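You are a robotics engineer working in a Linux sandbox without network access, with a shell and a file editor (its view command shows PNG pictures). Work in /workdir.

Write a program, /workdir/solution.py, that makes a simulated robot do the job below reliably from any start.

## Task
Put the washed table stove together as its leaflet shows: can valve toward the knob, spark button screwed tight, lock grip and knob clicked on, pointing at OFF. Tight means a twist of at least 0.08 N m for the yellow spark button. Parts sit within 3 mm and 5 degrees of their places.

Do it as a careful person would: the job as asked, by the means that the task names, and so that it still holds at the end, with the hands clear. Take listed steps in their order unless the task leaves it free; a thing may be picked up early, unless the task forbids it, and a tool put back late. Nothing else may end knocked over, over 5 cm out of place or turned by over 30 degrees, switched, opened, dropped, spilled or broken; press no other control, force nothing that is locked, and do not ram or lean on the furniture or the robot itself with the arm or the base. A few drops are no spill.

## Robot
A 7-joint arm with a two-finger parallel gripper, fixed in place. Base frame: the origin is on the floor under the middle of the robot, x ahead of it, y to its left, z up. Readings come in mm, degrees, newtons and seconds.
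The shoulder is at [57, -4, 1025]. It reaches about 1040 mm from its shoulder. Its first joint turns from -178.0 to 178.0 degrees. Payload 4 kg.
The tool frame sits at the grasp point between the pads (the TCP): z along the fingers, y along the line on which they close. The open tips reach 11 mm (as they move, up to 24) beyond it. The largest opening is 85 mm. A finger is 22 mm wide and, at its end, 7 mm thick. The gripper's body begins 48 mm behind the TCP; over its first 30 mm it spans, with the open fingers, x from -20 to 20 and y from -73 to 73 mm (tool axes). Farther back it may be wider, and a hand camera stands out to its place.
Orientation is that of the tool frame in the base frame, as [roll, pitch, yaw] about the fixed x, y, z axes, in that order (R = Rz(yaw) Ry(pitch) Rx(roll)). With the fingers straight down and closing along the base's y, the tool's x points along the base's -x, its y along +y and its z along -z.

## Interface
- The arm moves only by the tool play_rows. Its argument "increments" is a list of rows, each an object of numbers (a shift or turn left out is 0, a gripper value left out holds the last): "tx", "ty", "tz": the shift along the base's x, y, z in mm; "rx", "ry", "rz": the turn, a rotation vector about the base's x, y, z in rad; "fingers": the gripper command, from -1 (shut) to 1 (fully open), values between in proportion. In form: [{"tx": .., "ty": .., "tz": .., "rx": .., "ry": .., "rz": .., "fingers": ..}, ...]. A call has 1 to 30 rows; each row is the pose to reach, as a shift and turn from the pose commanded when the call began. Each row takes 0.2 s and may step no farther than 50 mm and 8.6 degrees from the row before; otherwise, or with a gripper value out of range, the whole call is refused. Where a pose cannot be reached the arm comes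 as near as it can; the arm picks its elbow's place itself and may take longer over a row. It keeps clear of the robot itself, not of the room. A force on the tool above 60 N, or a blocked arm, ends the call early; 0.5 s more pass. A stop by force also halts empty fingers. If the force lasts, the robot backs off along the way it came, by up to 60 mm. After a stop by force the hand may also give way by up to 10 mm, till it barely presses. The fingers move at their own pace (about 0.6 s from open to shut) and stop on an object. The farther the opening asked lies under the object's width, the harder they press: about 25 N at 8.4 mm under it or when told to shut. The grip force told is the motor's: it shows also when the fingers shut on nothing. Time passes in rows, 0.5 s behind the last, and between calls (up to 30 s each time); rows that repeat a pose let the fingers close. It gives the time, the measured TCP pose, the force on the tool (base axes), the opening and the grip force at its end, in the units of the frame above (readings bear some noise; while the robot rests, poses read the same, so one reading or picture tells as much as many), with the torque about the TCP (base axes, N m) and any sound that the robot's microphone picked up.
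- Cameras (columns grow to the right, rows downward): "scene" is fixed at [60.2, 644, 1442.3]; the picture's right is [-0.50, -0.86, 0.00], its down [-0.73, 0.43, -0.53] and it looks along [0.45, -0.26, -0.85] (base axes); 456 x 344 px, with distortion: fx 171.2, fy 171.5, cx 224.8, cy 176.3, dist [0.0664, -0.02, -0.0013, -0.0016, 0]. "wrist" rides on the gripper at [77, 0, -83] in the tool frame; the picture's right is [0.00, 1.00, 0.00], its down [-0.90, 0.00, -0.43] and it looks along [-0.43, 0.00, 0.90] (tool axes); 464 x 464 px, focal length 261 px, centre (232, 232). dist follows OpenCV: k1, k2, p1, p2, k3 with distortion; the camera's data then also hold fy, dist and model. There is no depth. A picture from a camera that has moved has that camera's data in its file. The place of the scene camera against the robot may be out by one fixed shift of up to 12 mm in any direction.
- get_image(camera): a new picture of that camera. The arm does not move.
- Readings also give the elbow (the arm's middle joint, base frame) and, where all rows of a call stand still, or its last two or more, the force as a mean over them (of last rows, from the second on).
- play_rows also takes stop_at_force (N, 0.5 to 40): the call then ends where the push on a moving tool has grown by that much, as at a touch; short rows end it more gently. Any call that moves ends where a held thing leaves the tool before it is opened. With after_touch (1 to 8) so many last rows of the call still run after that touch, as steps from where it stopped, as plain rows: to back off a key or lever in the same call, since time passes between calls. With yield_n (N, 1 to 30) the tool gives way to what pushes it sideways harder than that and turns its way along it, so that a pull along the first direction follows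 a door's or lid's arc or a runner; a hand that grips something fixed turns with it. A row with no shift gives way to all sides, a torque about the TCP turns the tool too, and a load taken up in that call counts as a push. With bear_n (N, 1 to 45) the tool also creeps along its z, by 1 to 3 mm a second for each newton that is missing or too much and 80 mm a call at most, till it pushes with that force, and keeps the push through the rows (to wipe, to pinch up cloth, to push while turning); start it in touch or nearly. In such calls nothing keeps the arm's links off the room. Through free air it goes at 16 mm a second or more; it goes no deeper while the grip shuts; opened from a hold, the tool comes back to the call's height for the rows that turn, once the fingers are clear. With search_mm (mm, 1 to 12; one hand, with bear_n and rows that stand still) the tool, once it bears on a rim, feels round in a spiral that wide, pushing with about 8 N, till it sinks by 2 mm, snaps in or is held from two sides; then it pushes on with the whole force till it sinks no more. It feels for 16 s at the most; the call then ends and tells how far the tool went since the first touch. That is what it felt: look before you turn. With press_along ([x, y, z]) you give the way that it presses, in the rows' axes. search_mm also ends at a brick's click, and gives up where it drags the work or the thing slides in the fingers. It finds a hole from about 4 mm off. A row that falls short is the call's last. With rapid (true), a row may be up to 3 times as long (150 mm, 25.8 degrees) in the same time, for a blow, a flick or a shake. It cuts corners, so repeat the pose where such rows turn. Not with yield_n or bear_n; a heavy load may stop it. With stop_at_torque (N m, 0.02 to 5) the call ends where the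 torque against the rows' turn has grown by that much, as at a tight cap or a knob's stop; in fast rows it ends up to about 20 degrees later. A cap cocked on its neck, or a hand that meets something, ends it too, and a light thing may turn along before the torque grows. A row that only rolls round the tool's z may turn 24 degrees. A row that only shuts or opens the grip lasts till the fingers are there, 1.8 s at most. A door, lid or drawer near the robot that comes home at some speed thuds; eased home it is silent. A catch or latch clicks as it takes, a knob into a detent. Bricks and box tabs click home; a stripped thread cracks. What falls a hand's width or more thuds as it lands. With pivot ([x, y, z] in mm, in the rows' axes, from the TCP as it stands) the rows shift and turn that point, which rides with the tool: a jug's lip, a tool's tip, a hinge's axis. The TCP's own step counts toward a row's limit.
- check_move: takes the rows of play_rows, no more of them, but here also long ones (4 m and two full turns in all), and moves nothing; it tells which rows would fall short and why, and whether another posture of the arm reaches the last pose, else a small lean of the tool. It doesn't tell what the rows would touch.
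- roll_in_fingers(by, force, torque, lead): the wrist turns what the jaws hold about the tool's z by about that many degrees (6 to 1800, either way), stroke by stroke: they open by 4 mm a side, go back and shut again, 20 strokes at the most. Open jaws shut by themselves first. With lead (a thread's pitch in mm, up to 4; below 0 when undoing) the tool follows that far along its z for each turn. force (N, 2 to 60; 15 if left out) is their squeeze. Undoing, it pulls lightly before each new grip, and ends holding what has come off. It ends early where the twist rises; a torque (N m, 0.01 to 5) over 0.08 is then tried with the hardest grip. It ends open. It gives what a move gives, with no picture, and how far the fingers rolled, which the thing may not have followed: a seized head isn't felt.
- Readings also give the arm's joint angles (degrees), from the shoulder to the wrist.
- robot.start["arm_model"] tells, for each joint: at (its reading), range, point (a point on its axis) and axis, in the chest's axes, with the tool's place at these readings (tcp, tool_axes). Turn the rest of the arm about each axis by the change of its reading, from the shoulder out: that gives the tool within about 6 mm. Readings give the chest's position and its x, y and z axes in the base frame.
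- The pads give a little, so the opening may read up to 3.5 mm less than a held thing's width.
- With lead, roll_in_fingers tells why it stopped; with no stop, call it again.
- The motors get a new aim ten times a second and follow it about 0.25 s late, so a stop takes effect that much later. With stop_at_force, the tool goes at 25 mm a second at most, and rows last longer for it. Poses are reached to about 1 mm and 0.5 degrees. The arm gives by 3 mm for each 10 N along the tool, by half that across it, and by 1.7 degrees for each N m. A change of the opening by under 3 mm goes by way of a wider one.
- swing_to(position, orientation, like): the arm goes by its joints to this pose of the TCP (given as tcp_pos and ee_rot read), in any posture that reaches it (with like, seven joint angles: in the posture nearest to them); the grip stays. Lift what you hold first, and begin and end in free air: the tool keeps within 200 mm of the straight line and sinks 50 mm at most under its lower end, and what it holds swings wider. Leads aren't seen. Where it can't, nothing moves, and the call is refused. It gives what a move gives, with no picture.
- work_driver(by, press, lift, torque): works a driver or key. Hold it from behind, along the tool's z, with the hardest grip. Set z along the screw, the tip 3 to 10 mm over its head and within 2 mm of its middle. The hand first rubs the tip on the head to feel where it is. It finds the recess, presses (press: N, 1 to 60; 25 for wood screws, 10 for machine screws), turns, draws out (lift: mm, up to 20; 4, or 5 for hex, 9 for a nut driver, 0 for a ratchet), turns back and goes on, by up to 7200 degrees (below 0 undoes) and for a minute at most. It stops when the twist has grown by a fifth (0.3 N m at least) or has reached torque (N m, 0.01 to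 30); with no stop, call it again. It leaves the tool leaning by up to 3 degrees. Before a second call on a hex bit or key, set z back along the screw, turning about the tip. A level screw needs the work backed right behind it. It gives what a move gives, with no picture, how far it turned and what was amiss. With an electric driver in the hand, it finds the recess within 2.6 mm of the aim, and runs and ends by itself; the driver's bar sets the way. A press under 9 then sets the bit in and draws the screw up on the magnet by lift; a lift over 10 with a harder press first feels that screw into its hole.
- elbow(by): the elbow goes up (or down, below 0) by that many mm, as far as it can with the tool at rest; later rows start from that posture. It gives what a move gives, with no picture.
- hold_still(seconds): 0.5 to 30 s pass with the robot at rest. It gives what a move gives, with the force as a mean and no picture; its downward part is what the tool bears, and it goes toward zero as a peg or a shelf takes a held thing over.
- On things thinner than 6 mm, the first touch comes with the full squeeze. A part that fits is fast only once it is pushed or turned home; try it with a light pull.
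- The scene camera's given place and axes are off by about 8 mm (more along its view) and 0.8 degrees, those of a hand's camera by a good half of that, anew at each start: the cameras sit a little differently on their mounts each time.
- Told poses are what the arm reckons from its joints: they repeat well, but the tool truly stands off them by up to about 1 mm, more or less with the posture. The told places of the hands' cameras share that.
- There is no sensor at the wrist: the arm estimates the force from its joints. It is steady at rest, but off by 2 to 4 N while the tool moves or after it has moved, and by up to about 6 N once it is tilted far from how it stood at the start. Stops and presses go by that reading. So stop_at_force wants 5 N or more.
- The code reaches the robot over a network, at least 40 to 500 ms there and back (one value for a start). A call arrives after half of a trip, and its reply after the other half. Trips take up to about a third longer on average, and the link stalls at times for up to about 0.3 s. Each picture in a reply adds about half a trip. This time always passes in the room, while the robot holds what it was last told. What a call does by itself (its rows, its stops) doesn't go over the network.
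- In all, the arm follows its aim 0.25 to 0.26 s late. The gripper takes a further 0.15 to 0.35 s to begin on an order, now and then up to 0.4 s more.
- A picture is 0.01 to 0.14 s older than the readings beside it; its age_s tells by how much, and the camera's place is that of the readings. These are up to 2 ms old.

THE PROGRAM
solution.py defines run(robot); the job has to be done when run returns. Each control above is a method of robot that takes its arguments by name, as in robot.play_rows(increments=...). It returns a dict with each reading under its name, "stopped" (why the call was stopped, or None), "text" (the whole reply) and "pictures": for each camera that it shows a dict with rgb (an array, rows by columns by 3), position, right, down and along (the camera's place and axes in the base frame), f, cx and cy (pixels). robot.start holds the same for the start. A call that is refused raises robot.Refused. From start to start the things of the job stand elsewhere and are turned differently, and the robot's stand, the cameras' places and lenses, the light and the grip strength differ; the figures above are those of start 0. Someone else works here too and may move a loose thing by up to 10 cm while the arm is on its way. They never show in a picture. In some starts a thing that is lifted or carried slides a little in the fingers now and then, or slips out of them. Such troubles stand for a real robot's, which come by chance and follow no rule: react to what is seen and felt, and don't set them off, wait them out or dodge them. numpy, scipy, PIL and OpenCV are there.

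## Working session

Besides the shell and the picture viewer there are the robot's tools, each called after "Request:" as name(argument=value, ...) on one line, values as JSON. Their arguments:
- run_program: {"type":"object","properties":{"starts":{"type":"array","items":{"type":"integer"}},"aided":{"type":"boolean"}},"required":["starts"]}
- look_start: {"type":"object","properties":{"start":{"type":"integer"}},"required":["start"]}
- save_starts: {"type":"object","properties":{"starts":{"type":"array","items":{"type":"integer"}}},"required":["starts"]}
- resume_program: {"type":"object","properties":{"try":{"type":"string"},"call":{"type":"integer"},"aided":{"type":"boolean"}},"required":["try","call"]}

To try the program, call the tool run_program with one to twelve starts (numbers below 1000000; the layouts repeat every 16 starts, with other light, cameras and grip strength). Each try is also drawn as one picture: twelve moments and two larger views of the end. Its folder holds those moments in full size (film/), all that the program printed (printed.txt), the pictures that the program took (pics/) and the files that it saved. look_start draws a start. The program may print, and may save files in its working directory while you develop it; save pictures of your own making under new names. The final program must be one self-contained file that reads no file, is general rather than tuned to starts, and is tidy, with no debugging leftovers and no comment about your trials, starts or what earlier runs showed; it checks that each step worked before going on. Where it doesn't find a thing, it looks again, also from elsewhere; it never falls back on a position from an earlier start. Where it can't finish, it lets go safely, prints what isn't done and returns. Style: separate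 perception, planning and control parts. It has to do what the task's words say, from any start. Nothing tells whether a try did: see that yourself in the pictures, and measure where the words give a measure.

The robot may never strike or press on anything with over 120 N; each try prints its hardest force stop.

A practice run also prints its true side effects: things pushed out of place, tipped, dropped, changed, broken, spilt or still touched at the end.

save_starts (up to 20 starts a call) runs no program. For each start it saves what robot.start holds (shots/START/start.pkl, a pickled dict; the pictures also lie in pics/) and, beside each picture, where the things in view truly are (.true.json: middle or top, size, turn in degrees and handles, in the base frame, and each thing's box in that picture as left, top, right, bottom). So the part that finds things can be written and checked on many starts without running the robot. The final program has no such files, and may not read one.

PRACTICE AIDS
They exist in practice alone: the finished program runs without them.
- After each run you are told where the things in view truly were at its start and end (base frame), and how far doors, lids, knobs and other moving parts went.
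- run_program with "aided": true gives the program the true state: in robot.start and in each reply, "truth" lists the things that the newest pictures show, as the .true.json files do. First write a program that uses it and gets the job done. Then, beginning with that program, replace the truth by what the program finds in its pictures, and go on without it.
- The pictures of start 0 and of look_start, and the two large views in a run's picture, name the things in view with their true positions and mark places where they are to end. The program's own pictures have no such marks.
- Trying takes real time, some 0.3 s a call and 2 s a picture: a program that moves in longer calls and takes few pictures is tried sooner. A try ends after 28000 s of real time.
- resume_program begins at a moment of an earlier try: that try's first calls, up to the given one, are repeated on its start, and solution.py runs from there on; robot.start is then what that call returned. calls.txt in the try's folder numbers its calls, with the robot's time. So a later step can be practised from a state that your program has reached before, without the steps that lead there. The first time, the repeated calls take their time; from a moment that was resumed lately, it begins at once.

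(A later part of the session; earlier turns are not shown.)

```bash
cd /workdir && ls && wc -l src/* && cat mk.py pr.sh
```

```text
ex1.py
ex2.py
ex3.py
explib.py
kin.py
mk.py
pics
pr.sh
runs
shots
solution.py
src
start0
tmp
   89 src/a_geo.py
  276 src/b_shape.py
  183 src/c_see.py
  355 src/d_find.py
   97 src/e_arm.py
  227 src/f_plan.py
   69 src/g_hand.py
  180 src/h_job.py
   73 src/z_debug.py
 1549 total
# mk.py [final] | [first last [run]] : builds solution.py
import sys,glob,pickle,base64,zlib
a=sys.argv[1:]
files=sorted(glob.glob('/workdir/src/[a-y]_*.py')); s=''.join(open(f).read() for f in files)
if a[:1]!=['final']:
    d=open('/workdir/src/z_debug.py').read()
    if len(a)>=2: d=d.replace('FIRST,LAST=0,15',f'FIRST,LAST={a[0]},{a[1]}')
    if len(a)>=3:
        st=pickle.load(open(f'/workdir/runs/{a[2]}/states.pkl','rb'))[int(a[0])]; print('resume at call',st['calls'])
        d=d.replace('RESUME=None','RESUME='+repr(base64.b64encode(zlib.compress(pickle.dumps(st)))))
    s+=d
compile(s,'solution.py','exec'); open('/workdir/solution.py','w').write(s); print(s.count('\n'),'lines')
#!/bin/bash
# pr.sh run [all]: condensed log
f=$(ls -d /workdir/runs/$1* | head -1)/log.txt
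if [ -n "$2" ]; then cut -c1-${W:-200} $f; else grep -v -E "pic [0-9]+$|elbow|play_[0-9]+ .*q3=-?[0-9]+ *$" $f | cut -c1-${W:-200}; fi
```

```bash
cd /workdir && cat src/a_geo.py src/b_shape.py
```

```text
import functools
import heapq
import itertools
from collections import namedtuple

import cv2
import numpy as np
from scipy import ndimage
from scipy.spatial import ConvexHull
from scipy.spatial.transform import Rotation


# ======================================================================================
# Geometry. A pose is a 4 x 4 matrix; lengths are in mm and angles in degrees.
# ======================================================================================

def shift(x=0.0, y=0.0, z=0.0):
    pose = np.eye(4)
    pose[:3, 3] = x, y, z
    return pose


def turn(x=0.0, y=0.0, z=0.0):
    """The turn with this rotation vector."""
    pose = np.eye(4)
    pose[:3, :3] = cv2.Rodrigues(np.radians([float(x), float(y), float(z)]))[0]
    return pose


def twist(six):
    return shift(*six[:3]) @ turn(*six[3:])


def flat(x, y, z, yaw=0.0):
    return shift(x, y, z) @ turn(z=yaw)


def inverse(pose):
    back = np.eye(4)
    back[:3, :3] = pose[:3, :3].T
    back[:3, 3] = -pose[:3, :3].T @ pose[:3, 3]
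    return back


def carry(pose, points):
    return np.asarray(points, float) @ pose[:3, :3].T + pose[:3, 3]


def rotation_vector(pose):
    return Rotation.from_matrix(pose[:3, :3]).as_rotvec(degrees=True)


def blend(a, b, share):
    """The pose at this share of the way from a to b."""
    way, rotation = b[:3, 3] - a[:3, 3], rotation_vector(b @ inverse(a))
    return shift(*(a[:3, 3] + way * share)) @ turn(*(rotation * share)) @ shift(*-a[:3, 3]) @ a


def angle_between(a, b):
    return np.linalg.norm(rotation_vector(b @ inverse(a)))


def yaw_of(pose):
    return np.degrees(np.arctan2(pose[1, 0], pose[0, 0]))


def tilt_of(pose):
    return np.degrees(np.arccos(np.clip(pose[2, 2], -1, 1)))


def wrap(angle, period=360.0):
    return (angle + period / 2) % period - period / 2


def gap(a, b):
    return np.linalg.norm(a[:3, 3] - b[:3, 3])


def unit(vectors):
    return vectors / np.maximum(np.linalg.norm(vectors, axis=-1, keepdims=True), 1e-9)


def circle(radius, z, count):
    angle = np.arange(count) * 2 * np.pi / count
    return np.c_[radius * np.cos(angle), radius * np.sin(angle), np.full(count, z)]


def rectangle(x0, x1, y0, y1, z):
    return np.array([[x0, y0, z], [x1, y0, z], [x1, y1, z], [x0, y1, z]], float)


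# ======================================================================================
# Models of the hand, the stove and its parts. Each part stands on z = 0 of its own frame.
# ======================================================================================

class Shape:
    """A rigid thing: convex solids, the edges that a picture shows, and round walls with an outline."""

    def __init__(self, spacing=3.0):
        self.spacing = spacing
        self.points, self.tangents = np.zeros((0, 3)), np.zeros((0, 3))
        self.planes, self.first_plane = np.zeros((0, 4)), []
        self.corners, self.barrels = [], []

    def solid(self, corners):
        corners = np.asarray(corners, float)
        self.first_plane.append(len(self.planes))
        self.planes = np.r_[self.planes, np.unique(ConvexHull(corners).equations.round(5), axis=0)]
        self.corners.append(corners)
        return self

    def line(self, a, b):
        a, b = np.asarray(a, float), np.asarray(b, float)
        count = self.count(np.linalg.norm(b - a))
        along = (np.arange(count) + 1.0) / (count + 1)
        self.points = np.r_[self.points, a + along[:, None] * (b - a)]
        self.tangents = np.r_[self.tangents, np.tile(unit(b - a), (count, 1))]
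        return self

    def count(self, length):
        return max(1, int(length / self.spacing))

    def loop(self, corners):
        for a, b in zip(corners, np.roll(corners, -1, axis=0)):
            self.line(a, b)
        return self

    def hoop(self, radius, z, at=(0, 0)):
        round_ = circle(1.0, 0.0, max(12, self.count(2 * np.pi * radius)))
        self.points = np.r_[self.points, round_ * radius + [*at, z]]
        self.tangents = np.r_[self.tangents, np.cross([0, 0, 1], round_)]
        return self

    def prism(self, lower, upper):
        self.solid(np.r_[lower, upper]).loop(lower).loop(upper)
        for a, b in zip(lower, upper):
            self.line(a, b)
        return self

    def box(self, x0, x1, y0, y1, z0, z1, edges=True):
        lower, upper = rectangle(x0, x1, y0, y1, z0), rectangle(x0, x1, y0, y1, z1)
        return self.prism(lower, upper) if edges else self.solid(np.r_[lower, upper])

    def extrusion(self, outline, y0, y1):
        """The solid between two planes across y, with a convex outline given as (x, z)."""
        return self.solid([[x, y, z] for x, z in outline for y in (y0, y1)])

    def profile(self, outline, y0, y1):
        """The edges of such a solid."""
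        for y in (y0, y1):
            self.loop(np.array([[x, y, z] for x, z in outline], float))
        for x, z in outline:
            self.line((x, y0, z), (x, y1, z))
        return self

    def walls(self, outer, inner, height):
        """The solid between two loops of corners, from their level upward."""
        for k in range(len(outer)):
            foot = np.array([outer[k - 1], outer[k], inner[k], inner[k - 1]])
            self.solid(np.r_[foot, foot + [0, 0, height]])
        return self

    def rim(self, outer, inner, height):
        self.walls(outer, inner, height)
        return self.loop(outer + [0, 0, height]).loop(inner + [0, 0, height])

    def cylinder(self, radius, z0, z1, bore=0.0, at=(0, 0), top_radius=None):
        top_radius, middle = top_radius or radius, np.array([*at, 0.0])
        if bore:
            self.walls(circle(radius, z0, 12) + middle, circle(bore * 1.035, z0, 12) + middle, z1 - z0)
            self.hoop(bore, z1, at)
        else:
            self.solid(np.r_[circle(radius, z0, 16), circle(top_radius, z1, 16)] + middle)
        self.barrels.append((middle, radius, z0, top_radius, z1, self.count(1.5 * (z1 - z0))))
        return self.hoop(radius, z0, at).hoop(top_radius, z1, at)

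    def edges_from(self, eye):
        """Points and directions of the edges and outlines, as seen from a place in the shape's frame."""
        points, tangents = [self.points], [self.tangents]
        for middle, r0, z0, r1, z1, count in self.barrels:
            away = (eye - middle)[:2]
            distance = np.linalg.norm(away)
            radius = r0 + (r1 - r0) * (eye[2] - z0) / (z1 - z0)
            if distance <= abs(radius) * 1.2:
                continue
            for side in (-1, 1):
                angle = np.arctan2(away[1], away[0]) + side * np.arccos(radius / distance)
                out = np.array([np.cos(angle), np.sin(angle), 0.0])
                a, b = middle + r0 * out + [0, 0, z0], middle + r1 * out + [0, 0, z1]
                points.append(a + ((np.arange(count) + 1.0) / (count + 1))[:, None] * (b - a))
                tangents.append(np.tile(unit(b - a), (count, 1)))
        return np.concatenate(points), np.concatenate(tangents)

    def hides(self, eye, points, grown=-0.4, beyond=False):
        """Whether the shape, grown by so much, lies on the way from the eye to each point (or beyond it)."""
        height = (self.planes[:, :3] @ eye + self.planes[:, 3] - grown).astype(np.float32)[:, None]
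        slope = self.planes[:, :3].astype(np.float32) @ (points - eye).T.astype(np.float32)
        slope[slope == 0] = 1e-9
        crossing = -height / slope
        enter = np.maximum.reduceat(np.where(slope < 0, crossing, 0), self.first_plane)
        leave = np.minimum.reduceat(np.where(slope > 0, crossing, 9 if beyond else 1), self.first_plane)
        return (enter < leave).any(axis=0)

    def filling(self, count):
        """Points spread through the solids, the same ones at each call."""
        corners = np.concatenate(self.corners)
        points = np.random.default_rng(0).uniform(corners.min(axis=0), corners.max(axis=0), (20 * count, 3))
        return points[self.distance(points) < -0.3][:count]

    def skin(self, spacing):
        """Points on the faces of the solids."""
        points = []
        for corners in self.corners:
            for a, b, c in corners[ConvexHull(corners).simplices]:
                count = int(max(np.linalg.norm(b - a), np.linalg.norm(c - a), np.linalg.norm(c - b)) / spacing) + 1
                u, v = np.nonzero(np.tri(count + 1)[::-1])
                points.append(a + np.outer(u, b - a) / count + np.outer(v, c - a) / count)
        points = np.concatenate(self.corners + points)
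        first = np.unique(np.rint(points / (0.7 * spacing)), axis=0, return_index=True)[1]
        return points[np.union1d(first, np.arange(sum(map(len, self.corners))))]

    def distance(self, points):
        """About how far each point lies outside the shape; below zero inside."""
        heights = self.planes[:, :3] @ points.T + self.planes[:, 3:]
        return np.maximum.reduceat(heights, self.first_plane).min(axis=0)


def lying(shape, lean):
    """The pose in which a shape rests on the table when it is turned over by this rotation."""
    corners = carry(lean, np.concatenate(shape.corners))
    middle = (corners.min(axis=0) + corners.max(axis=0)) / 2
    return shift(-middle[0], -middle[1], -corners[:, 2].min()) @ lean


def tip_reach(opening):
    """How far the finger tips reach beyond the TCP."""
    return np.sqrt(57.5 ** 2 - (opening / 2 - 5.5) ** 2) - 33.0


def hand_shape(opening):
    """The fingers and the gripper's body, in the tool frame."""
    hand, half, tip = Shape(), opening / 2, tip_reach(opening)
    for side in (-1, 1):
        def slab(width, outline):
            hand.solid([[x, side * y, z] for x in (-width, width) for y, z in outline])
        slab(11, [(half, tip), (half + 7, tip), (half + 8, tip - 38), (half, tip - 38)])
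        slab(12, [(half + 7, tip - 13), (half + 14, tip - 22), (half + 31, tip - 48), (half + 31, tip - 58),
                  (half + 2, tip - 46)])
        slab(19, [(half + 14, tip - 40), (half + 3, tip - 38), (half + 1, tip - 46), (8, -80), (half + 31, tip - 60)])
    return hand.box(-37, 37, -42, 42, -140, -62, edges=False)


@functools.lru_cache(maxsize=None)
def hand_bulk(opening):
    """The hand with its camera and the wrist, and points on its surface."""
    hand = hand_shape(opening)
    points = hand.skin(9.0)
    rest = Shape().box(30, 102, -28, 28, -125, -68, edges=False).cylinder(46, -290, -140)
    for corners in rest.corners:
        hand.solid(corners)
    return hand, np.r_[points, rest.skin(20.0)]


BURNER_AT, BAY_AT = (-52.6, 12.7), (92.5, 31.6)
TUBE_AT, KNOB_AT, LOCK_AT = (62.0, -74.1), (120.1, -72.0), (2.0, -93.1)
DECK, BAY_FLOOR, PAN_FLOOR = 58.0, 9.5, 3.5


def case_shape():
    case = Shape(spacing=5.0)
    case.box(-145, 45.7, -105, 105, 6, DECK, edges=False).box(45.7, 145, -105, -36.2, 6, DECK, edges=False)
    case.box(139.3, 145, -37, 105, 6, DECK, edges=False).box(45, 145, 99.5, 105, 6, DECK, edges=False)
    case.box(45, 145, -37, 105, 6, BAY_FLOOR, edges=False).loop(rectangle(45.7, 139.3, -36.2, 99.5, BAY_FLOOR))
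    case.line((-145, -105, DECK), (145, -105, DECK)).loop(rectangle(-145, 145, -105, 105, 6))
    case.line((-145, -105, DECK), (-145, -80, DECK)).line((145, -105, DECK), (145, -42, DECK))
    for x, y, _ in rectangle(-145, 145, -105, 105, 0):
        case.line((x, y, 6), (x, y, DECK))
    case.rim(rectangle(-145, 40.1, -79.6, 105, DECK), rectangle(-140.4, 35.1, -75.2, 100.3, DECK), 6)
    case.rim(rectangle(40.1, 145, -42, 105, DECK), rectangle(42.8, 142.1, -39.2, 102.3, DECK), 6)
    case.spacing = 2.5
    case.cylinder(20, DECK, 73.8, 10.4, BURNER_AT).cylinder(10.5, DECK, 67.8, 7.9, TUBE_AT)
    return case.cylinder(2.9, DECK, 70, at=KNOB_AT).cylinder(2.9, DECK, 70, at=LOCK_AT)


def pan_shape():
    pan = Shape(spacing=4.0)
    outer = rectangle(-85.8, 85.8, -85.8, 85.8, 0)
    pan.rim(outer, rectangle(-83.4, 83.4, -83.4, 83.4, 0), 17.8).loop(outer)
    for k in range(4):
        quarter, slot = turn(z=90 * k), turn(z=45 + 90 * k)
        pan.solid(carry(quarter, np.r_[rectangle(-85, 22, 22, 85, 0), rectangle(-85, 22, 22, 85, PAN_FLOOR)]))
        pan.rim(carry(slot, rectangle(58.2, 99.4, -9.4, 9.4, PAN_FLOOR)),
                carry(slot, rectangle(60.5, 97.1, -7.1, 7.1, PAN_FLOOR)), 11.5)
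    return pan.cylinder(39.5, PAN_FLOOR, 9.1, 37.4).hoop(22.1, PAN_FLOOR)


def support_shape():
    support = Shape(spacing=2.0)
    support.extrusion([(-5, 0), (29, 0), (29, 40), (23, 48), (-5, 48)], -6, 6)
    support.extrusion([(-29, 38), (-5, 34), (-5, 48), (-29, 48)], -6, 6)
    return support.profile([(-4.7, 0), (28.8, 0), (28.8, 40), (23.2, 47.7), (-28.7, 47.7), (-28.7, 38.1), (-4.7, 34)],
                           -5.7, 5.7)


def cradle_shape():
    cradle = Shape().box(-45, 45, -66, 66, 0, 2, edges=False).loop(rectangle(-45.3, 45.3, -66.3, 66.3, 2))
    for side, (y0, y1) in itertools.product((-1, 1), ((-38, -26), (26, 38))):
        wedge = [(side * 15.6, 2), (side * 39.9, 2), (side * 39.9, 27.3), (side * 15.6, 6)]
        cradle.extrusion(wedge, y0, y1).profile(wedge, y0, y1)
    return cradle


def can_shape():
    can = Shape().cylinder(32.6, 0, 98.4).cylinder(16.5, 117.6, 123.6).cylinder(2.8, 123.6, 129.5)
    return can.solid(np.r_[circle(32.5, 98, 16), circle(31.5, 107, 16), circle(25, 115, 16), circle(16, 118, 16)])


def chamfered_shape(radius, shoulder, top_radius, height):
    return Shape(spacing=1.5).cylinder(radius, 0, shoulder).cylinder(radius, shoulder, height, top_radius=top_radius)


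class Kind:
    """A kind of thing: its shape, its colour, and the ways in which it can rest on the table.

    period is the turn about its z after which it looks the same, 0 for a round thing.
    coloured is the range of heights that bears the colour, and cover the share of it that shows the colour.
    """

    def __init__(self, name, shape, tint, period=0, coloured=(0, 999), cover=0.7, merit=0.2, leans=()):
        self.name, self.shape, self.tint, self.period, self.cover = name, shape, tint, period, cover
        self.merit, self.filling = merit, (filling := shape.filling(150))
        self.marks = filling[(filling[:, 2] > coloured[0]) & (filling[:, 2] < coloured[1])][:24]
        self.corners = np.concatenate(shape.corners)
        self.middle = (self.corners.min(axis=0) + self.corners.max(axis=0)) / 2
        self.radius = np.linalg.norm(self.corners - self.middle, axis=1).max()
        self.rests = [np.eye(4)] + [lying(shape, turn(*lean)) for lean in leans]

    def astray(self, pose, wanted):
        """By how many mm and degrees the thing at a pose is off another."""
        error = inverse(wanted) @ pose
        angle = np.hypot(tilt_of(error), wrap(yaw_of(error), self.period) if self.period else 0)
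        return np.linalg.norm(carry(error, self.middle) - self.middle), angle


SIDE, BACK = (90, 0, 0), (180, 0, 0)
CASE = Kind("stove case", case_shape(), "red", 360, coloured=(40, 58))
STAND = Kind("drying stand", Shape().box(-30, 30, -30, 30, 0, 5).cylinder(16, 5, 20, 11), "grey", 90)
PAN = Kind("drip pan", pan_shape(), "grey", 90)
HEAD = Kind("burner head", Shape(spacing=2).cylinder(9.7, 0, 18).cylinder(22, 18, 22, top_radius=26)
            .cylinder(26.6, 22, 33.7, 20.7), "grey", leans=[(50, 0, 0)])
HEAD.rests.append(shift(z=5))
CAP = Kind("burner cap", Shape(spacing=2).cylinder(19.5, 0, 6).cylinder(25.7, 6, 13.5)
           .solid(np.r_[circle(25, 13.5, 16), circle(8, 16, 16)]), "yellow")
RING = Kind("wind ring", Shape().cylinder(43.9, 0, 26, 41.4), "black", cover=0.5)
SUPPORT = Kind("pot support", support_shape(), "black", 360, cover=0.55)
CRADLE = Kind("can cradle", cradle_shape(), "grey", 180, merit=0.13)
CAN = Kind("gas can", can_shape(), "orange", coloured=(20, 60), cover=0.2, merit=0.15)
COVER = Kind("can cover", Shape().box(-48.5, 48.5, -70, 70, 0, 29).box(-6, 6, -25, 25, 29, 45), "black", 180,
             merit=0.15)
BATTERY = Kind("battery", Shape(spacing=1.5).cylinder(7, 0, 49.5).hoop(7, 36), "green", coloured=(0, 28), cover=0.3, merit=0.09)
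BUTTON = Kind("spark button", chamfered_shape(13.8, 22.5, 11.7, 27), "yellow")
LOCK = Kind("lock grip", chamfered_shape(9.8, 19.5, 6.7, 24.6), "blue")
KNOB = Kind("gas knob", chamfered_shape(17, 13, 16, 18.5).loop(rectangle(1, 15, -1.7, 1.7, 18.8)), "black", 360, cover=0.45)
LOOSE = {PAN: 1, HEAD: 1, CAP: 1, RING: 1, SUPPORT: 4, CRADLE: 1, CAN: 1, COVER: 1, BATTERY: 1, BUTTON: 1, LOCK: 1,
         KNOB: 1, STAND: 1}
```

```bash
cd /workdir && cat src/c_see.py
```

```text
# ======================================================================================
# Perception
# ======================================================================================

HUES = {"red": (358, 12, 0.42), "orange": (22, 11, 0.38), "yellow": (47, 13, 0.35), "green": (135, 40, 0.3),
        "blue": (216, 18, 0.5)}


def ramp(value, zero, one):
    return np.clip((value - zero) / (one - zero), 0, 1)


class View:
    """One picture, with the pose and the opening that the hand had when it was taken."""

    def __init__(self, picture, tool, opening):
        self.colour = np.asarray(picture["rgb"], np.float32)
        if "dist" in picture:
            lens = np.array([[picture["f"], 0, picture["cx"]], [0, picture["f"], picture["cy"]], [0, 0, 1]])
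            self.colour = cv2.undistort(self.colour, lens, np.array(picture["dist"]))
        self.told = np.eye(4)
        self.told[:3] = np.c_[picture["right"], picture["down"], picture["along"], picture["position"]]
        self.told[:3, :3] = Rotation.from_matrix(self.told[:3, :3]).as_matrix()
        self.focal, self.centre = picture["f"], np.array([picture["cx"], picture["cy"]]) - 0.5
        self.tool, self.hand, self.camera = tool, hand_shape(opening), self.told
        self.load, self.cache = [], {}

    def pixels(self, points):
        """Where points, given in the camera's frame, show."""
        return points[..., :2] / np.maximum(points[..., 2:], 1.0) * self.focal + self.centre

    def inside(self, pixels, border=3):
        size = np.array(self.colour.shape[1::-1])
        return ((pixels > border) & (pixels < size - 1 - border)).all(axis=-1)

    def project(self, points):
        return self.pixels(carry(inverse(self.camera), points))

    def silhouette(self, shape, pose):
        mask = np.zeros(self.colour.shape[:2], np.uint8)
        for corners in shape.corners:
            ahead = carry(inverse(self.camera) @ pose, corners)
            if ahead[:, 2].max() > 15:
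                ahead[:, 2] = np.maximum(ahead[:, 2], 15)
                cv2.fillConvexPoly(mask, cv2.convexHull(np.rint(self.pixels(ahead)).astype(np.int32)), 1)
        return mask

    def open_area(self):
        """The pixels that show neither the hand nor its load."""
        if "open" not in self.cache:
            masks = [self.silhouette(shape, pose) for shape, pose in [(self.hand, self.tool)] + self.load]
            self.cache["open"] = 1 - cv2.dilate(np.max(masks, axis=0), np.ones((11, 11), np.uint8))
        return self.cache["open"].astype(np.float32)

    def tint(self, name):
        """For each pixel, from 0 to 1, how well it has the colour, whatever the cast of the picture."""
        if "hsv" not in self.cache:
            colour, gain = cv2.GaussianBlur(self.colour, (0, 0), 0.6), np.ones(3, np.float32)
            some = colour[::4, ::4].reshape(-1, 3)
            for widest in (0.3, 0.12):
                top = (some * gain).max(axis=1)
                greys = some[(np.ptp(some * gain, axis=1) < widest * top) & (top > 50) & (top < 240)]
                if len(greys) > 200:
                    gain = np.median(greys.mean(axis=1, keepdims=True) / greys, axis=0)
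            hue, saturation, value = cv2.split(cv2.cvtColor(np.minimum(colour * gain, 255), cv2.COLOR_RGB2HSV))
            self.cache["hsv"] = hue, saturation * value / (value + 8), value
        if name not in self.cache:
            hue, saturation, value = self.cache["hsv"]
            if name == "black":
                tint = ramp(value, 95, 65) * ramp(saturation, 0.45, 0.3)
            elif name == "grey":
                tint = ramp(value, 45, 65) * ramp(saturation, 0.26, 0.16)
            else:
                middle, width, least = HUES[name]
                tint = ramp(np.abs(wrap(hue - middle)), width + 4, width - 2) * ramp(saturation, least - 0.1, least)
            self.cache[name] = tint.astype(np.float32)
        return self.cache[name]

    def bare(self):
        """The pixels that are pale and smooth like a bare table."""
        self.tint("grey")
        _, saturation, value = self.cache["hsv"]
        value = cv2.GaussianBlur(value, (0, 0), 1.0)
        smooth = cv2.morphologyEx(value, cv2.MORPH_GRADIENT, np.ones((3, 3))) < 9 + 0.04 * value
        return cv2.erode(np.float32(smooth & (saturation < 0.45) & (value > 55)), np.ones((7, 7)))


def sample(image, pixels):
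    pixels = pixels.astype(np.float32)
    return cv2.remap(image, pixels[..., 0], pixels[..., 1], cv2.INTER_LINEAR, borderMode=cv2.BORDER_REPLICATE)


class Trace:
    """The visible edges of a shape laid over a picture, with the picture's contrast across each of them."""
    STEP = 0.5

    def __init__(self, view, camera, shape, pose, hiders, reach):
        self.view, self.reach = view, reach
        seen = inverse(camera) @ pose
        eye = inverse(seen)[:3, 3]
        points, tangents = shape.edges_from(eye)
        ahead = carry(seen, points)
        pixels = view.pixels(ahead)
        along = view.pixels(carry(seen, points + tangents)) - pixels
        keep = view.inside(pixels) & (ahead[:, 2] > 30)
        keep &= np.linalg.norm(along, axis=1) * ahead[:, 2] > 0.25 * view.focal
        keep[keep] = ~shape.hides(eye, points[keep])
        for other, place, grown in [(view.hand, view.tool, 2.5)] + [(s, p, 1.0) for s, p in hiders]:
            back = inverse(place)
            keep[keep] = ~other.hides(carry(back, camera[:3, 3]), carry(back @ pose, points[keep]), grown)
        self.keep, self.points, self.pixels = keep, points[keep], pixels[keep]
        self.slack = np.maximum(0.8, 0.6 * view.focal / ahead[keep, 2])
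        along = unit(along[keep])
        self.normals = np.c_[-along[:, 1], along[:, 0]]
        self.steps = np.arange(-reach, reach + 0.1, self.STEP)
        self.contrast = self.slope = np.zeros((len(self.points), len(self.steps)), np.float32)
        if len(self.points):
            self.measure(along)

    def measure(self, along):
        wide = np.arange(-self.reach - 0.5, self.reach + 0.6, self.STEP)
        line = self.pixels[:, None] + wide[None, :, None] * self.normals[:, None]
        colour = sum(sample(self.view.colour, line + k * along[:, None]) for k in (-1.5, -0.5, 0.5, 1.5)) / 4
        self.contrast = np.linalg.norm(colour[:, 2:] - colour[:, :-2], axis=2) / np.sqrt(3)
        self.slope = np.linalg.norm(colour[:, 2:] ** 2 - colour[:, :-2] ** 2, axis=2)

    def offsets(self, seen, points=None):
        """How far each edge point moves across its edge if the shape is seen at another pose."""
        pixels = self.view.pixels(carry(seen, self.points if points is None else points))
        return ((pixels - self.pixels) * self.normals).sum(axis=1)

    def best_shift(self):
        """The offsets of the edge points under the shift in the picture that lays them best on its edges."""
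        span = np.arange(1 - self.reach, self.reach - 0.9, self.STEP if self.reach < 10 else 1.0)
        shifts = np.stack(np.meshgrid(span, span), axis=-1).reshape(-1, 2)
        shifts = shifts[np.linalg.norm(shifts, axis=1) <= self.reach - 1]
        offsets = self.normals @ shifts.T
        columns = np.rint((offsets + self.reach) / self.STEP).astype(int)
        score = np.take_along_axis(self.contrast / (self.contrast + 12), columns, axis=1).sum(axis=0)
        return offsets[:, np.argmax(score * (1 - 0.1 * (shifts ** 2).sum(axis=1) / self.reach ** 2))]

    def peaks(self, expected, blur):
        """For each edge point the likeliest edge of the picture near its expected offset, and a weight."""
        c, rows = self.contrast, np.arange(len(self.contrast))
        peak = (c[:, 1:-1] >= c[:, :-2]) & (c[:, 1:-1] > c[:, 2:])
        strength = peak * c[:, 1:-1] ** 2 / (c[:, 1:-1] ** 2 + 6.0 ** 2)
        best = np.argmax(strength * np.exp(-0.5 * ((self.steps[1:-1] - expected[:, None]) / blur) ** 2), axis=1)
        left, middle, right = (self.slope[rows, best + k] for k in range(3))
        fine = np.clip(0.5 * (right - left) / np.maximum(2 * middle - left - right, 1e-3), -1.0, 1.0)
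        return self.steps[best + 1] + fine * self.STEP, strength[rows, best]


def fit_edges(sights, place, spread, reach, guess=None):
    """Finds the numbers, each with its expected spread, that lay shapes on the edges in pictures.

    sights lists (view, shape, hiders); place(numbers) gives (camera, pose of the shape) for each of them;
    reach is how many pixels the first guess may be off. Returns the numbers, their covariance and, for
    each sight, how many edge points are in view and how many of them lie on an edge.
    """
    spread = np.asarray(spread, float)
    numbers, free = np.zeros(len(spread)) if guess is None else np.array(guess), np.flatnonzero(spread)
    for blur in (None, 1.5, 0.8)[0 if reach else 1:]:
        traces = [Trace(view, camera, shape, pose, hiders, 3.5 if blur else reach + 2)
                  for (view, shape, hiders), (camera, pose) in zip(sights, place(numbers))]
        slopes = np.array([np.concatenate([trace.offsets(inverse(camera) @ pose) for trace, (camera, pose)
                                           in zip(traces, place(numbers + 0.01 * step))]) / 0.01
                           for step in np.eye(len(spread))[free]]).T
        cuts = np.cumsum([len(trace.points) for trace in traces])[:-1]
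        expected = np.zeros(len(slopes)) if blur else np.concatenate([trace.best_shift() for trace in traces])
        width = blur or 2.0
        for _ in range(5):
            found = [trace.peaks(part, width) for trace, part in zip(traces, np.split(expected, cuts))]
            offsets, strength = (np.concatenate(column) for column in zip(*found))
            weight = strength / (1 + ((offsets - expected) / (0.7 * width)) ** 2) ** 2
            covariance = np.linalg.inv(slopes.T @ (slopes * weight[:, None]) + np.diag(spread[free] ** -2))
            step = covariance @ (slopes.T @ (weight * offsets) - numbers[free] / spread[free] ** 2)
            expected = slopes @ step
        numbers[free] += step
    slack = np.concatenate([trace.slack for trace in traces])
    on_edge = np.split(strength * (np.abs(offsets - expected) < slack), cuts)
    return numbers, covariance, np.array([(len(part), part.sum()) for part in on_edge])
```

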